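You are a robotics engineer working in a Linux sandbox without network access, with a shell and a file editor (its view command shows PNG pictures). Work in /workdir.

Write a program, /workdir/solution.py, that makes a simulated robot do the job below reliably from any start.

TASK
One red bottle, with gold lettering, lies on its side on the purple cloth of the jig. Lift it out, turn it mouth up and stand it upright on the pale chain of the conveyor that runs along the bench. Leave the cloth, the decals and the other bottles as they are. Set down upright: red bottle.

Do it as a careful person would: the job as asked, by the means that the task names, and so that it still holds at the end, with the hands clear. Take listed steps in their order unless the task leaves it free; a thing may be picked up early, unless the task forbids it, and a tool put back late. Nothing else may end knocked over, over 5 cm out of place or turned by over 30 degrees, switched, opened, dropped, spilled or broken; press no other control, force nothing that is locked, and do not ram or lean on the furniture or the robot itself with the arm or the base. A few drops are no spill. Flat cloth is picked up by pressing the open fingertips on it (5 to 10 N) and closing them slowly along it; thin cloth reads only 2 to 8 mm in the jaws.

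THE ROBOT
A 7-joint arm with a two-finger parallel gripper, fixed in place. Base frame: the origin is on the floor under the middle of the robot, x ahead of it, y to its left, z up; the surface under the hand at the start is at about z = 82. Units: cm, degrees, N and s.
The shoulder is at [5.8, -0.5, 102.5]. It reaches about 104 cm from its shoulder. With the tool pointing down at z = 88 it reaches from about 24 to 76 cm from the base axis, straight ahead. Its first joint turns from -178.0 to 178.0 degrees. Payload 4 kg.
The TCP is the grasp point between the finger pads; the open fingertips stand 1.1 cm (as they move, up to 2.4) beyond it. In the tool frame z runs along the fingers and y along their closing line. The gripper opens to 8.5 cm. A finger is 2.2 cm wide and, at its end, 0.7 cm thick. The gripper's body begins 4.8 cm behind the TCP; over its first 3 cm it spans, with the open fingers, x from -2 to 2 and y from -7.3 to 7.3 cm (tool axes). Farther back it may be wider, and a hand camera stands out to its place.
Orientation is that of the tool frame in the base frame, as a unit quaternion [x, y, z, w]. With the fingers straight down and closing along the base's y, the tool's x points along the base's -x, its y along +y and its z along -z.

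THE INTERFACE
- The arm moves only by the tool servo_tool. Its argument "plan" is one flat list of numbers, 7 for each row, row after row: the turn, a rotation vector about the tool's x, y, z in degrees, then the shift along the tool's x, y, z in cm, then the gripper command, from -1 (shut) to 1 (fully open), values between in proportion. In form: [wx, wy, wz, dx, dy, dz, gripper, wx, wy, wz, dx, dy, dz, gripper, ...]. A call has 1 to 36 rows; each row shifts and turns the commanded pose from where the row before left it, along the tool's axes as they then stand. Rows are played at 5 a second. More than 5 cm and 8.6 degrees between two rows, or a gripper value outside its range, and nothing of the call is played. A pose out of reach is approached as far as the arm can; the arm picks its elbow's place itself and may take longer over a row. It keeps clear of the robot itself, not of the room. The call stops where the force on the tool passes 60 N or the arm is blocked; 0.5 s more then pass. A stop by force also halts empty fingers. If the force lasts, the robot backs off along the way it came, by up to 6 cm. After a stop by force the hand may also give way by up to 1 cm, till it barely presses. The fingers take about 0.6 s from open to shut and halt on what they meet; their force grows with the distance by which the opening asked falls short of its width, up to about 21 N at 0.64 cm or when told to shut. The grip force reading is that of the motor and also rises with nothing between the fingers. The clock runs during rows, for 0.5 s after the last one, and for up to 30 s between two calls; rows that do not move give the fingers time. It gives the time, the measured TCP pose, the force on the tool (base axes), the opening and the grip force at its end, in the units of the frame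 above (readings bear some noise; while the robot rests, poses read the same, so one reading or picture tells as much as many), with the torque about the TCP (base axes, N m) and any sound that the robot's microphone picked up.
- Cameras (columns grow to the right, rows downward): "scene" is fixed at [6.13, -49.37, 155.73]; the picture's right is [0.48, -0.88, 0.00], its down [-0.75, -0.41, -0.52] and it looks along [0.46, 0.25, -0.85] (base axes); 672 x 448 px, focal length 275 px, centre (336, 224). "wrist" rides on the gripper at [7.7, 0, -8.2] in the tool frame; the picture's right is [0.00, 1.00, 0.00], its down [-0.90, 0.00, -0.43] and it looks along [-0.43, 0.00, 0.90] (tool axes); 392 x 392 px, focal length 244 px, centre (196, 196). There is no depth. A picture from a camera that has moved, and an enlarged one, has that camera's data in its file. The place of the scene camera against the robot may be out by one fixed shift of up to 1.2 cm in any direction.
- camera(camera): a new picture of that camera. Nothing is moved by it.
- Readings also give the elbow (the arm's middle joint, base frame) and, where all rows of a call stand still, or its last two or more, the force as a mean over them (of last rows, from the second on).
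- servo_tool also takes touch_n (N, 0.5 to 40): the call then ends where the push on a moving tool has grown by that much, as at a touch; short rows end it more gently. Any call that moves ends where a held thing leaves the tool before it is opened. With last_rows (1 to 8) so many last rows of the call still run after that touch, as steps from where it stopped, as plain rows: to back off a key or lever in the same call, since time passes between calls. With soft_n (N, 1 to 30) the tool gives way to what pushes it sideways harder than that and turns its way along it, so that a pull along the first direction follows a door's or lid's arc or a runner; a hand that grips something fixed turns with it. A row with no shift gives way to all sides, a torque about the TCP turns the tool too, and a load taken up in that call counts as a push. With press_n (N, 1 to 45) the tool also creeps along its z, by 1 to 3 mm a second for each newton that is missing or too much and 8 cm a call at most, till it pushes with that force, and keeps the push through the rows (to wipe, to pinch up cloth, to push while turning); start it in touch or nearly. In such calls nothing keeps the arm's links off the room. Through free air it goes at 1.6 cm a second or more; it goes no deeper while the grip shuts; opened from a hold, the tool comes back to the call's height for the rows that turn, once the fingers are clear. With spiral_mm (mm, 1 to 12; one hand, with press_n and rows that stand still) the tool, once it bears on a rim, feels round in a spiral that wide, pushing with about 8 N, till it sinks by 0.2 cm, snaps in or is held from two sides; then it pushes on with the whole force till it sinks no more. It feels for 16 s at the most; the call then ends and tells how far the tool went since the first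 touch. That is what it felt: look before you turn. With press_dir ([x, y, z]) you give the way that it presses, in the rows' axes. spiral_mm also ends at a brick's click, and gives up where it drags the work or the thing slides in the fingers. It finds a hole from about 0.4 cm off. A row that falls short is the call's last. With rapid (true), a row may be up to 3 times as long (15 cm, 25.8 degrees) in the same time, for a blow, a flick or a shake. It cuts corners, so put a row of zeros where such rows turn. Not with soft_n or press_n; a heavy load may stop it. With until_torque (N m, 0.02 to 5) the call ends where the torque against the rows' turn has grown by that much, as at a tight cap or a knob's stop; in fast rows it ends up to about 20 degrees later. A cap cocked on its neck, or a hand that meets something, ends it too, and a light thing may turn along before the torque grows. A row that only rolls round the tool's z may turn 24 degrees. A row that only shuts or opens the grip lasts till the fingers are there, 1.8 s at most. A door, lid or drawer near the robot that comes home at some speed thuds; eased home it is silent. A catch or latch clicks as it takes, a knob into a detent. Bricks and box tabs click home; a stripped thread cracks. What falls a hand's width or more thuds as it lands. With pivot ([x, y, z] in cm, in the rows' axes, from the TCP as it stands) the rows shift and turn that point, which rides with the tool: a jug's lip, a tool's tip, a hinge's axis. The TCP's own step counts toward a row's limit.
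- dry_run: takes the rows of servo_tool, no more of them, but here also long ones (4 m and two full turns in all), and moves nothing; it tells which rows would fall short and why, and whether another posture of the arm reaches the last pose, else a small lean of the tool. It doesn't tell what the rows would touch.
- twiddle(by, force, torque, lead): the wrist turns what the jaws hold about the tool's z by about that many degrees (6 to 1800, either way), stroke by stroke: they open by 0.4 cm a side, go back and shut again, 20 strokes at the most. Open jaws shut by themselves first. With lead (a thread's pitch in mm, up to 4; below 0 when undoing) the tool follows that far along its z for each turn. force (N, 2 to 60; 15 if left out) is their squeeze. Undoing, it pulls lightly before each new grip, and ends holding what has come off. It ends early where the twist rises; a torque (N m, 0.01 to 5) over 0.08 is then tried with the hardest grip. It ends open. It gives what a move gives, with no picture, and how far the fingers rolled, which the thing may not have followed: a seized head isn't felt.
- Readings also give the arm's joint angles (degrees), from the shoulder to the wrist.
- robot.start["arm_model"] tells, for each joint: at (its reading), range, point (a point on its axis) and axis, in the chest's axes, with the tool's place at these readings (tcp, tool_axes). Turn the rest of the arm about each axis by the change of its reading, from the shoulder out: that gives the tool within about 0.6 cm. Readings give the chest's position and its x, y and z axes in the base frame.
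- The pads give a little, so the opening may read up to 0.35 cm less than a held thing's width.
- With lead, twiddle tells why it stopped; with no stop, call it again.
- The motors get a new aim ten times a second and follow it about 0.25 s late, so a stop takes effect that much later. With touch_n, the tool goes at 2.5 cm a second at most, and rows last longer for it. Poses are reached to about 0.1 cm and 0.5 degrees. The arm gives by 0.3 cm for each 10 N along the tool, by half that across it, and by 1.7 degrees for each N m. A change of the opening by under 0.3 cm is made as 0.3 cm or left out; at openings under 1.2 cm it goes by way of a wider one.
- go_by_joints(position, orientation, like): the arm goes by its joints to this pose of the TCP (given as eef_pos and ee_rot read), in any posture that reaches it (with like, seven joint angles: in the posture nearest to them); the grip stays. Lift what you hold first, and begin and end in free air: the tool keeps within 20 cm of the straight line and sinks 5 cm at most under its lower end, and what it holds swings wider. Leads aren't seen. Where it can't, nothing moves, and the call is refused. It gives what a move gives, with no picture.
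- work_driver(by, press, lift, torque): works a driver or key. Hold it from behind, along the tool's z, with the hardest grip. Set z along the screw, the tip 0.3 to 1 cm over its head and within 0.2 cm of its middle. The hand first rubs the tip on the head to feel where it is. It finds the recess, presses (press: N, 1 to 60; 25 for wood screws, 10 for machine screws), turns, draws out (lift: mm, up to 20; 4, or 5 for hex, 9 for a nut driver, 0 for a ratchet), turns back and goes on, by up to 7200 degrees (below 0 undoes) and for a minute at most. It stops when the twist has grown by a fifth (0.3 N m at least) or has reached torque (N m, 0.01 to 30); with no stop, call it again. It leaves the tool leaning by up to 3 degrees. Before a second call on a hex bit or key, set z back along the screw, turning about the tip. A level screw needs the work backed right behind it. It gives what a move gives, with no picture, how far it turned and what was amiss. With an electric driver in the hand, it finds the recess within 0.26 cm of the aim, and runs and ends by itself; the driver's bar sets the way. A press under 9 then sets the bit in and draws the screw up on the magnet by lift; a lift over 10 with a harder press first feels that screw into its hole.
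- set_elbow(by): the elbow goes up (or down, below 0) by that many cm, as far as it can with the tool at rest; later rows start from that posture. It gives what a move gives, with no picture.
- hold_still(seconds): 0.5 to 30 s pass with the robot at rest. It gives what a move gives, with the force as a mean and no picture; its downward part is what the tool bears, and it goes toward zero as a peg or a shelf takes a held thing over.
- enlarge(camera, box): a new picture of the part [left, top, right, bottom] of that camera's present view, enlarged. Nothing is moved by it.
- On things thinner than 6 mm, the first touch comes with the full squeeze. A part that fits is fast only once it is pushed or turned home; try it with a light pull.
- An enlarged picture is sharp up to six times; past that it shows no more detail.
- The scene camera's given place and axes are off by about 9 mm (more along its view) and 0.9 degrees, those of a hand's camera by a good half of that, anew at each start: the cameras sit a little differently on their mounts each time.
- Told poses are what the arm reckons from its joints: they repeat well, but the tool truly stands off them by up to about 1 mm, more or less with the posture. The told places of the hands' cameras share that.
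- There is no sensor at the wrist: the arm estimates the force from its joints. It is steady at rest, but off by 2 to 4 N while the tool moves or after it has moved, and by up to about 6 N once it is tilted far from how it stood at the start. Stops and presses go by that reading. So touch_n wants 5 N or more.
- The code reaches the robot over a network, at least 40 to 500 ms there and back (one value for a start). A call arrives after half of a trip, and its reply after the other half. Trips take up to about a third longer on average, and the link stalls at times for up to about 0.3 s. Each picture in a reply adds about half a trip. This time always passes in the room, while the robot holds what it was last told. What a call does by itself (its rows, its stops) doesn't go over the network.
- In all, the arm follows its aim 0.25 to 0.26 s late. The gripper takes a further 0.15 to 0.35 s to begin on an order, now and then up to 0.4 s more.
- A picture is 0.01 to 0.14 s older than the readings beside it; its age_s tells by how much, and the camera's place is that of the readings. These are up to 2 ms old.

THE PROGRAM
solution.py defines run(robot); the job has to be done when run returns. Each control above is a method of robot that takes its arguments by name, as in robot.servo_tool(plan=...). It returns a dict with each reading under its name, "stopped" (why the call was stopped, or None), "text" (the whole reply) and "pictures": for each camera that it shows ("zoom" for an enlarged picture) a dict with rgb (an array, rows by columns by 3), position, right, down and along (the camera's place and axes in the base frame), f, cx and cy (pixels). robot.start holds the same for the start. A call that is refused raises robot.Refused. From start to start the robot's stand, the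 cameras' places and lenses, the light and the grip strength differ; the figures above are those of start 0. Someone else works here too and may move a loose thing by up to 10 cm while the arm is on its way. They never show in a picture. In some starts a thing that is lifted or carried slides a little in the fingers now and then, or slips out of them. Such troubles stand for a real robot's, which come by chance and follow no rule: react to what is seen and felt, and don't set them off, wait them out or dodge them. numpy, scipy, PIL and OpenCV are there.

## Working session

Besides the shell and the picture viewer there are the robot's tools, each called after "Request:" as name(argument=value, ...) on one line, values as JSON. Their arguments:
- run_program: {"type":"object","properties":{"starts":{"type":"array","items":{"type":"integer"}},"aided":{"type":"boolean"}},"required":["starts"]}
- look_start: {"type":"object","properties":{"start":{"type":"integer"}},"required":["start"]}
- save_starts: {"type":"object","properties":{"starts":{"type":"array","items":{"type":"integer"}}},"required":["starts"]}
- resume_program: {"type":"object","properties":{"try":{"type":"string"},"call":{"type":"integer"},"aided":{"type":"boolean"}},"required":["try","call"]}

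Start 0 reads:
t: 0.0
eef_pos: [39.24, -24.0, 113.81]
ee_rot: [0.0, 1.0, 0.0, 0.001]
force: [0.0, 0.0, 0.0]
wrist_torque: [0.0, 0.0, 0.0]
finger_gap: 8.53
grasp_force: 0.0
joint angles: [-19.5, 13.2, 22.4, 75.1, -5.1, 92.6, -138.9]
elbow: [15.12, -3.8, 143.39]
chest position: [-0.01, -0.01, 102.48]
chest axes: [[1.0, -0.0002, 0.0], [0.0002, 1.0, 0.0], [0.0, 0.0, 1.0]]
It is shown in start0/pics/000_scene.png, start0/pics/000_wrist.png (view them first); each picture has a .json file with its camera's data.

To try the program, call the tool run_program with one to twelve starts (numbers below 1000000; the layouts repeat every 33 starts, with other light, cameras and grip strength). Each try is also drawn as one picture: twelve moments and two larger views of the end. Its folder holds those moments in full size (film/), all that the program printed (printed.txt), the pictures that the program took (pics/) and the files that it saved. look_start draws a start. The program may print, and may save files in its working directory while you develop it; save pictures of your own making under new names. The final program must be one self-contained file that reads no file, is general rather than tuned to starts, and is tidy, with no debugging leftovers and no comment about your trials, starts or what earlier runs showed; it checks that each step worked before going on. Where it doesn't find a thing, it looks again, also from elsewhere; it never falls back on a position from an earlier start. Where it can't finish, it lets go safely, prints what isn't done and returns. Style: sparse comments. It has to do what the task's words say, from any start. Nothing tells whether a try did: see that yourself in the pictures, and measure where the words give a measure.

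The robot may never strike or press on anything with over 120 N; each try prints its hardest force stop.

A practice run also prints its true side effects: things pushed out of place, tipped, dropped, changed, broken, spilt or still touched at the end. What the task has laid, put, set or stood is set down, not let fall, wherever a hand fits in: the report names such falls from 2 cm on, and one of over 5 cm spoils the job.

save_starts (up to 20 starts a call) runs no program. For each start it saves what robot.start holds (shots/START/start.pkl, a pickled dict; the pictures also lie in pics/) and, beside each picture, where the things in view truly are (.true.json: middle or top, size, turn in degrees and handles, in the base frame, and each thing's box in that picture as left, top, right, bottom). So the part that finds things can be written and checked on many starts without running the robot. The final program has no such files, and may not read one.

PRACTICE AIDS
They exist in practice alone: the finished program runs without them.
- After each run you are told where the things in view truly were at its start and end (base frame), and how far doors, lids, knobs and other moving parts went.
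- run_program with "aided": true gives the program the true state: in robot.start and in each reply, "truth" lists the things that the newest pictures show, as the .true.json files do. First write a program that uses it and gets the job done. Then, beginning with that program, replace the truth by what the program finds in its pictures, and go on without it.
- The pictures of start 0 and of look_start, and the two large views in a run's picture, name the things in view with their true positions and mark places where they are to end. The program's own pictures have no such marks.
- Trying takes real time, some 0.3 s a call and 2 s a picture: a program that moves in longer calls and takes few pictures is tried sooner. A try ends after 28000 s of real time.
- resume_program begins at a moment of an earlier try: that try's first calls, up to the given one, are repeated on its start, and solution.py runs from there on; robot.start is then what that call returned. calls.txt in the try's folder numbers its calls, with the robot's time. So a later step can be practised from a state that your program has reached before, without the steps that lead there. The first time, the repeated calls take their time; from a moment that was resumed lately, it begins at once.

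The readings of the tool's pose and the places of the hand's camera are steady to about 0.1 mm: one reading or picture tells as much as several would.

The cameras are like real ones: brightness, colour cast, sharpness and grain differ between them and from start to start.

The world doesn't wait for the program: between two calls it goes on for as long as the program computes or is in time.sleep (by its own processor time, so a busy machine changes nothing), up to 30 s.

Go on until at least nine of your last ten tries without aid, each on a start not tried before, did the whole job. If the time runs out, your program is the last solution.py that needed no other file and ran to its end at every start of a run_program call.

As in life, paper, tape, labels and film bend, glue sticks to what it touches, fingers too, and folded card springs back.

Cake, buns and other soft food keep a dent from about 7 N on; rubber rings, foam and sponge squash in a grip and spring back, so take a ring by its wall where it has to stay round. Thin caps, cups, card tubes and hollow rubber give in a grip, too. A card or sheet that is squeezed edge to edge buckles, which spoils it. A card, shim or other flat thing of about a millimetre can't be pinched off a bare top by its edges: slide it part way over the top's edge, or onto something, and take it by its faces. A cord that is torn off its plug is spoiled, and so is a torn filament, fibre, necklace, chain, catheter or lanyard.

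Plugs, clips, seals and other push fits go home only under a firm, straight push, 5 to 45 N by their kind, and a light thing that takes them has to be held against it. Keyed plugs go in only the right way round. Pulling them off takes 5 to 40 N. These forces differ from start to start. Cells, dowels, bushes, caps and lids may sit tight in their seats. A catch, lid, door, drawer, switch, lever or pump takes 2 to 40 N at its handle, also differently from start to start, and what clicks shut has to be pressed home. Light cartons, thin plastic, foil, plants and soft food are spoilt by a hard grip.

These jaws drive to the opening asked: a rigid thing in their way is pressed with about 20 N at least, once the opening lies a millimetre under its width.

View /workdir/start0/pics/000_scene.png

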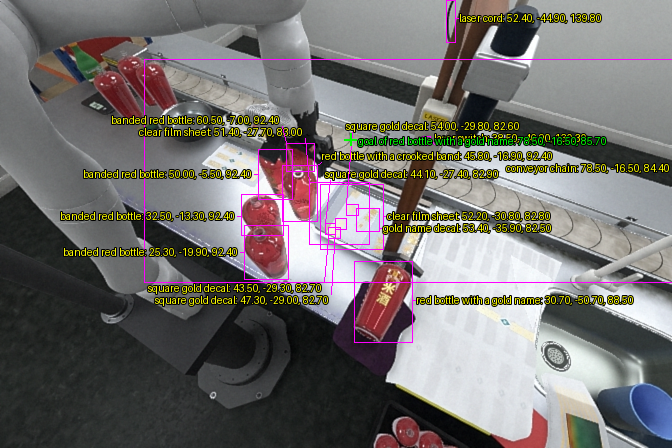

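View /workdir/start0/pics/000_wrist.png

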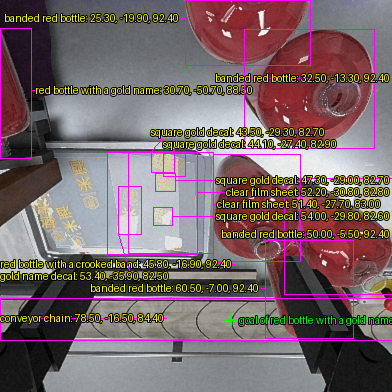

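```bash
cd /workdir; ls -laR . | head -50; cat start0/pics/*.json; nproc; python3 -V
```

```text
.:
total 16
drwxr-xr-x  4 agent agent 4096 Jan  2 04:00 .
drwxr-xr-x 22 root  root  4096 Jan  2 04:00 ..
drwxr-xr-x  2 agent agent 4096 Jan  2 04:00 pics
drwxr-xr-x  3 agent agent 4096 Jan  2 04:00 start0

./pics:
total 8
drwxr-xr-x 2 agent agent 4096 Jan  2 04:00 .
drwxr-xr-x 4 agent agent 4096 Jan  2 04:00 ..

./start0:
total 12
drwxr-xr-x 3 agent agent 4096 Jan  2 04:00 .
drwxr-xr-x 4 agent agent 4096 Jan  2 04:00 ..
drwxr-xr-x 2 agent agent 4096 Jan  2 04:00 pics

./start0/pics:
total 764
drwxr-xr-x 2 agent agent   4096 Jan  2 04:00 .
drwxr-xr-x 3 agent agent   4096 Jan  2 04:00 ..
-rw-r--r-- 1 agent agent    195 Jan  1  1970 000_scene.json
-rw-r--r-- 1 agent agent 491164 Jan  1  1970 000_scene.png
-rw-r--r-- 1 agent agent    192 Jan  1  1970 000_wrist.json
-rw-r--r-- 1 agent agent 272917 Jan  1  1970 000_wrist.png
{"position": [6.13, -49.37, 155.73], "right": [0.4813, -0.8766, 0.0], "down": [-0.7477, -0.4106, -0.5219], "along": [0.4574, 0.2512, -0.853], "f": 275.2, "cx": 336.0, "cy": 224.0, "age_s": 0.053}{"position": [31.59, -24.08, 122.0], "right": [0.0009, 1.0, 0.0005], "down": [0.9023, -0.001, 0.4311], "along": [0.4311, 0.0001, -0.9023], "f": 244.3, "cx": 196.0, "cy": 196.0, "age_s": 0.042}2
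Python 3.13.15
```

Request:
save_starts(starts=[0,1,2,3,4,5,6,7,8,9,10,11,12,13,14,15,16,17,18,19])

```text
shots/0: start.pkl, pics/000_scene.true.json, pics/000_wrist.true.json
shots/1: start.pkl, pics/000_scene.true.json, pics/000_wrist.true.json
shots/2: start.pkl, pics/000_scene.true.json, pics/000_wrist.true.json
shots/3: start.pkl, pics/000_scene.true.json, pics/000_wrist.true.json
shots/4: start.pkl, pics/000_scene.true.json, pics/000_wrist.true.json
shots/5: start.pkl, pics/000_scene.true.json, pics/000_wrist.true.json
shots/6: start.pkl, pics/000_scene.true.json, pics/000_wrist.true.json
shots/7: start.pkl, pics/000_scene.true.json, pics/000_wrist.true.json
shots/8: start.pkl, pics/000_scene.true.json, pics/000_wrist.true.json
shots/9: start.pkl, pics/000_scene.true.json, pics/000_wrist.true.json
shots/10: start.pkl, pics/000_scene.true.json, pics/000_wrist.true.json
shots/11: start.pkl, pics/000_scene.true.json, pics/000_wrist.true.json
shots/12: start.pkl, pics/000_scene.true.json, pics/000_wrist.true.json
shots/13: start.pkl, pics/000_scene.true.json, pics/000_wrist.true.json
shots/14: start.pkl, pics/000_scene.true.json, pics/000_wrist.true.json
shots/15: start.pkl, pics/000_scene.true.json, pics/000_wrist.true.json
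shots/16: start.pkl, pics/000_scene.true.json, pics/000_wrist.true.json
shots/17: start.pkl, pics/000_scene.true.json, pics/000_wrist.true.json
shots/18: start.pkl, pics/000_scene.true.json, pics/000_wrist.true.json
shots/19: start.pkl, pics/000_scene.true.json, pics/000_wrist.true.json
```

Request:
look_start(start=1)

```text
t: 0.0
eef_pos: [15.97, -43.46, 109.47]
ee_rot: [0.0, 1.0, 0.0, 0.0]
force: [0.0, 0.0, 0.0]
wrist_torque: [0.0, 0.0, 0.0]
finger_gap: 8.51
grasp_force: 0.1
joint angles: [-64.3, 18.4, 19.0, 75.9, -5.9, 86.6, -97.3]
elbow: [11.3, -12.39, 142.28]
chest position: [-0.0, -0.0, 102.49]
chest axes: [[1.0, -0.0002, 0.0], [0.0002, 1.0, 0.0], [0.0, 0.0, 1.0]]
pictures: runs/002_start1/pics/000_scene.png, runs/002_start1/pics/000_wrist.png
```

```bash
cd /workdir; cat shots/0/pics/000_scene.true.json; echo; python3 -c "
import pickle
s=pickle.load(open('shots/0/start.pkl','rb'))
for k,v in s.items():
    if k!='pictures': print(k, v)
    else:
        for c,p in v.items(): print(c,{a:(b if a!='rgb' else b.shape) for a,b in p.items()})
"; ls shots/0/pics
```

```text
{"time_s": 0.0, "things": [{"name": "red bottle with a gold name", "centre": [30.7, -50.7, 88.5], "size": [9.7, 9.7, 20.8], "yaw": -91.0, "tilt": 90, "foot_top_z": [83.6, 93.4], "box": [354, 261, 412, 342]}, {"name": "conveyor chain", "centre": [78.5, -16.5, 84.4], "size": [251.5, 11.8, 2.0], "yaw": -90.0, "tilt": 0, "foot_top_z": [83.4, 85.4], "box": [144, 59, 672, 282]}, {"name": "red bottle with a crooked band", "centre": [45.8, -16.9, 92.4], "size": [9.7, 9.7, 20.8], "yaw": -150.0, "tilt": 0, "foot_top_z": [82.0, 102.8], "box": [282, 165, 317, 221]}, {"name": "banded red bottle", "centre": [32.5, -13.3, 92.4], "size": [9.7, 9.7, 20.8], "yaw": 82.0, "tilt": 0, "foot_top_z": [82.0, 102.8], "box":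 [241, 194, 283, 235]}, {"name": "banded red bottle", "centre": [25.3, -19.9, 92.4], "size": [9.7, 9.7, 20.8], "yaw": 88.0, "tilt": 0, "foot_top_z": [82.0, 102.8], "box": [244, 225, 288, 279]}, {"name": "laser switch", "centre": [38.5, -46.9, 130.3], "handles": [[38.0, -46.9, 130.6]], "moves": "turns", "axis": [0.0, 1.0, 0.0], "pivot": [39.6, -46.9, 129.8], "now": 25.0, "shut_open": [-25.0, 25.0], "box": [422, 136, 430, 145]}, {"name": "banded red bottle", "centre": [50.0, -5.5, 92.4], "size": [9.7, 9.7, 20.8], "yaw": -80.0, "tilt": 0, "foot_top_z": [82.0, 102.8], "box": [258, 149, 292, 199]}, {"name": "square gold decal", "centre": [44.1, -27.4, 82.9], "corners": [[46.1, -26.3, 83.1], [43.1, -25.4, 83.3], [42.1, -28.4, 82.7], [45.2, -29.3, 82.6]], "top_z": 83.3, "own_corners": [[43.1, -25.4, 83.3], [42.1, -28.4, 82.7], [45.2, -29.3, 82.6], [46.1, -26.3, 83.1]], "lies_open": 1.0, "box": [325, 223, 335, 234]}, {"name": "square gold decal", "centre": [43.5, -29.3, 82.7], "corners": [[45.7, -28.5, 82.8], [42.7, -27.2, 82.9], [41.4, -30.1, 82.6], [44.4, -31.4, 82.5]], "top_z": 82.9, "own_corners": [[42.7, -27.2, 82.9], [41.4, -30.1, 82.6], [44.4, -31.4, 82.5], [45.7, -28.5, 82.8]], "lies_open": 1.0, "box": [328, 227, 340, 238]}, {"name": "square gold decal", "centre": [47.3, -29.0, 82.7], "corners": [[49.0, -30.5, 82.6], [48.8, -27.3, 82.9], [45.6, -27.5, 82.9], [45.8, -30.7, 82.6]], "top_z": 82.9, "own_corners": [[45.6, -27.5, 82.9], [45.8, -30.7, 82.6], [49.0, -30.5, 82.6], [48.8, -27.3, 82.9]], "lies_open": 1.0, "box": [335, 218, 346, 229]}, {"name": "clear film sheet", "centre": [51.4, -27.7, 83.0], "corners": [[60.0, -33.6, 82.5], [61.2, -21.4, 84.1], [42.2, -21.0, 84.2], [42.2, -34.7, 82.5]], "top_z": 84.2, "own_corners": [[42.2, -21.0, 84.2], [42.2, -34.7, 82.5], [60.0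, -33.6, 82.5], [61.2, -21.4, 84.1]], "lies_open": 1.0, "box": [309, 182, 369, 244]}, {"name": "clear film sheet", "centre": [52.2, -30.8, 82.8], "corners": [[61.2, -37.8, 82.5], [61.8, -23.3, 83.7], [43.6, -24.0, 83.6], [42.1, -38.3, 82.5]], "top_z": 83.7, "own_corners": [[43.6, -24.0, 83.6], [42.1, -38.3, 82.5], [61.2, -37.8, 82.5], [61.8, -23.3, 83.7]], "lies_open": 1.0, "box": [320, 184, 383, 249]}, {"name": "square gold decal", "centre": [54.0, -29.8, 82.6], "corners": [[55.9, -28.6, 82.7], [52.8, -27.9, 82.8], [52.1, -31.0, 82.6], [55.2, -31.7, 82.5]], "top_z": 82.8, "own_corners": [[52.8, -27.9, 82.8], [52.1, -31.0, 82.6], [55.2, -31.7, 82.5], [55.9, -28.6, 82.7]], "lies_open": 1.0, "box": [346, 204, 358, 215]}, {"name": "banded red bottle", "centre": [60.5, -7.0, 92.4], "size": [9.7, 9.7, 20.8], "yaw": -110.0, "tilt": 0, "foot_top_z": [82.0, 102.8], "box": [286, 143, 314, 171]}, {"name": "laser cord", "centre": [52.4, -44.9, 139.8], "corners": [[55.4, -42.1, 138.0], [55.4, -42.0, 139.0], [46.5, -47.1, 145.0], [47.3, -47.5, 145.3]], "top_z": 145.4, "box": [446, 0, 455, 42]}, {"name": "gold name decal", "centre": [53.4, -35.9, 82.5], "corners": [[58.5, -35.1, 82.5], [48.9, -33.1, 82.5], [48.2, -36.6, 82.5], [57.8, -38.6, 82.5]], "top_z": 82.5, "own_corners": [[57.8, -38.6, 82.5], [58.5, -35.1, 82.5], [48.9, -33.1, 82.5], [48.2, -36.6, 82.5]], "lies_open": 1.0, "box": [356, 208, 379, 231]}]}
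stopped None
text t: 0.0
eef_pos: [39.24, -24.0, 113.81]
ee_rot: [0.0, 1.0, 0.0, 0.001]
force: [0.0, 0.0, 0.0]
wrist_torque: [0.0, 0.0, 0.0]
finger_gap: 8.53
grasp_force: 0.0
joint angles: [-19.5, 13.2, 22.4, 75.1, -5.1, 92.6, -138.9]
elbow: [15.12, -3.8, 143.39]
chest position: [-0.01, -0.01, 102.48]
chest axes: [[1.0, -0.0002, 0.0], [0.0002, 1.0, 0.0], [0.0, 0.0, 1.0]]
t 0.0
eef_pos [39.24, -24.0, 113.81]
ee_rot [0.0, 1.0, 0.0, 0.001]
force [0.0, 0.0, 0.0]
wrist_torque [0.0, 0.0, 0.0]
finger_gap 8.53
grasp_force 0.0
joint angles [-19.5, 13.2, 22.4, 75.1, -5.1, 92.6, -138.9]
elbow [15.12, -3.8, 143.39]
chest position [-0.01, -0.01, 102.48]
chest axes [[1.0, -0.0002, 0.0], [0.0002, 1.0, 0.0], [0.0, 0.0, 1.0]]
scene {'position': array([  6.13, -49.37, 155.73]), 'right': array([ 0.4813, -0.8766,  0.    ]), 'down': array([-0.7477, -0.4106, -0.5219]), 'along': array([ 0.4574,  0.2512, -0.853 ]), 'f': 275.2, 'cx': 336.0, 'cy': 224.0, 'age_s': 0.053, 'rgb': (448, 672, 3)}
wrist {'position': array([ 31.59, -24.08, 122.  ]), 'right': array([9.e-04, 1.e+00, 5.e-04]), 'down': array([ 0.9023, -0.001 ,  0.4311]), 'along': array([ 4.311e-01,  1.000e-04, -9.023e-01]), 'f': 244.3, 'cx': 196.0, 'cy': 196.0, 'age_s': 0.042, 'rgb': (392, 392, 3)}
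arm_model {'at': [-19.48, 13.23, 22.43, 75.11, -5.09, 92.58, -138.85], 'range': [[-175.0, 175.0], [-126.0, 126.0], [-175.0, 175.0], [2.0, 145.0], [-175.0, 175.0], [-117.0, 117.0], [-175.0, 175.0]], 'point': [[6.0, 0.0, -12.84], [5.82, -0.51, 0.0], [10.15, -2.71, 20.48], [15.11, -3.84, 40.9], [31.21, -17.07, 41.8], [39.19, -24.02, 42.28], [39.22, -23.99, 25.54]], 'axis': [[0.0, 0.0, 1.0], [0.3335, 0.9428, 0.0], [-0.2158, 0.0763, -0.9735], [0.6585, 0.7475, -0.0874], [-0.7522, 0.6573, -0.0456], [0.6579, 0.7531, 0.0012], [-0.0012, -0.0006, 1.0]], 'slides': [False, False, False, False, False, False, False], 'tcp': [39.23, -23.98, 11.33], 'tool_axes': [[-1.0, 0.0, -0.0012], [0.0, 1.0, 0.0006], [0.0012, 0.0006, -1.0]]}
000_scene.json
000_scene.png
000_scene.true.json
000_wrist.json
000_wrist.png
000_wrist.true.json
```

```bash
cd /workdir; mkdir -p tmp; python3 -c "
from PIL import Image
for k in range(4):
    W=Image.new('RGB',(672*2,448*3))
    for j,i in enumerate(range(k*6,min(20,k*6+6))):
        W.paste(Image.open(f'shots/{i}/pics/000_scene.png'),((j%2)*672,(j//2)*448))
    W.save(f'tmp/m{k}.png')
Image.open('shots/0/pics/000_scene.png').resize((1344*1,896*1),Image.LANCZOS).save('tmp/s0.png')
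"
```

```text
(no output)
```

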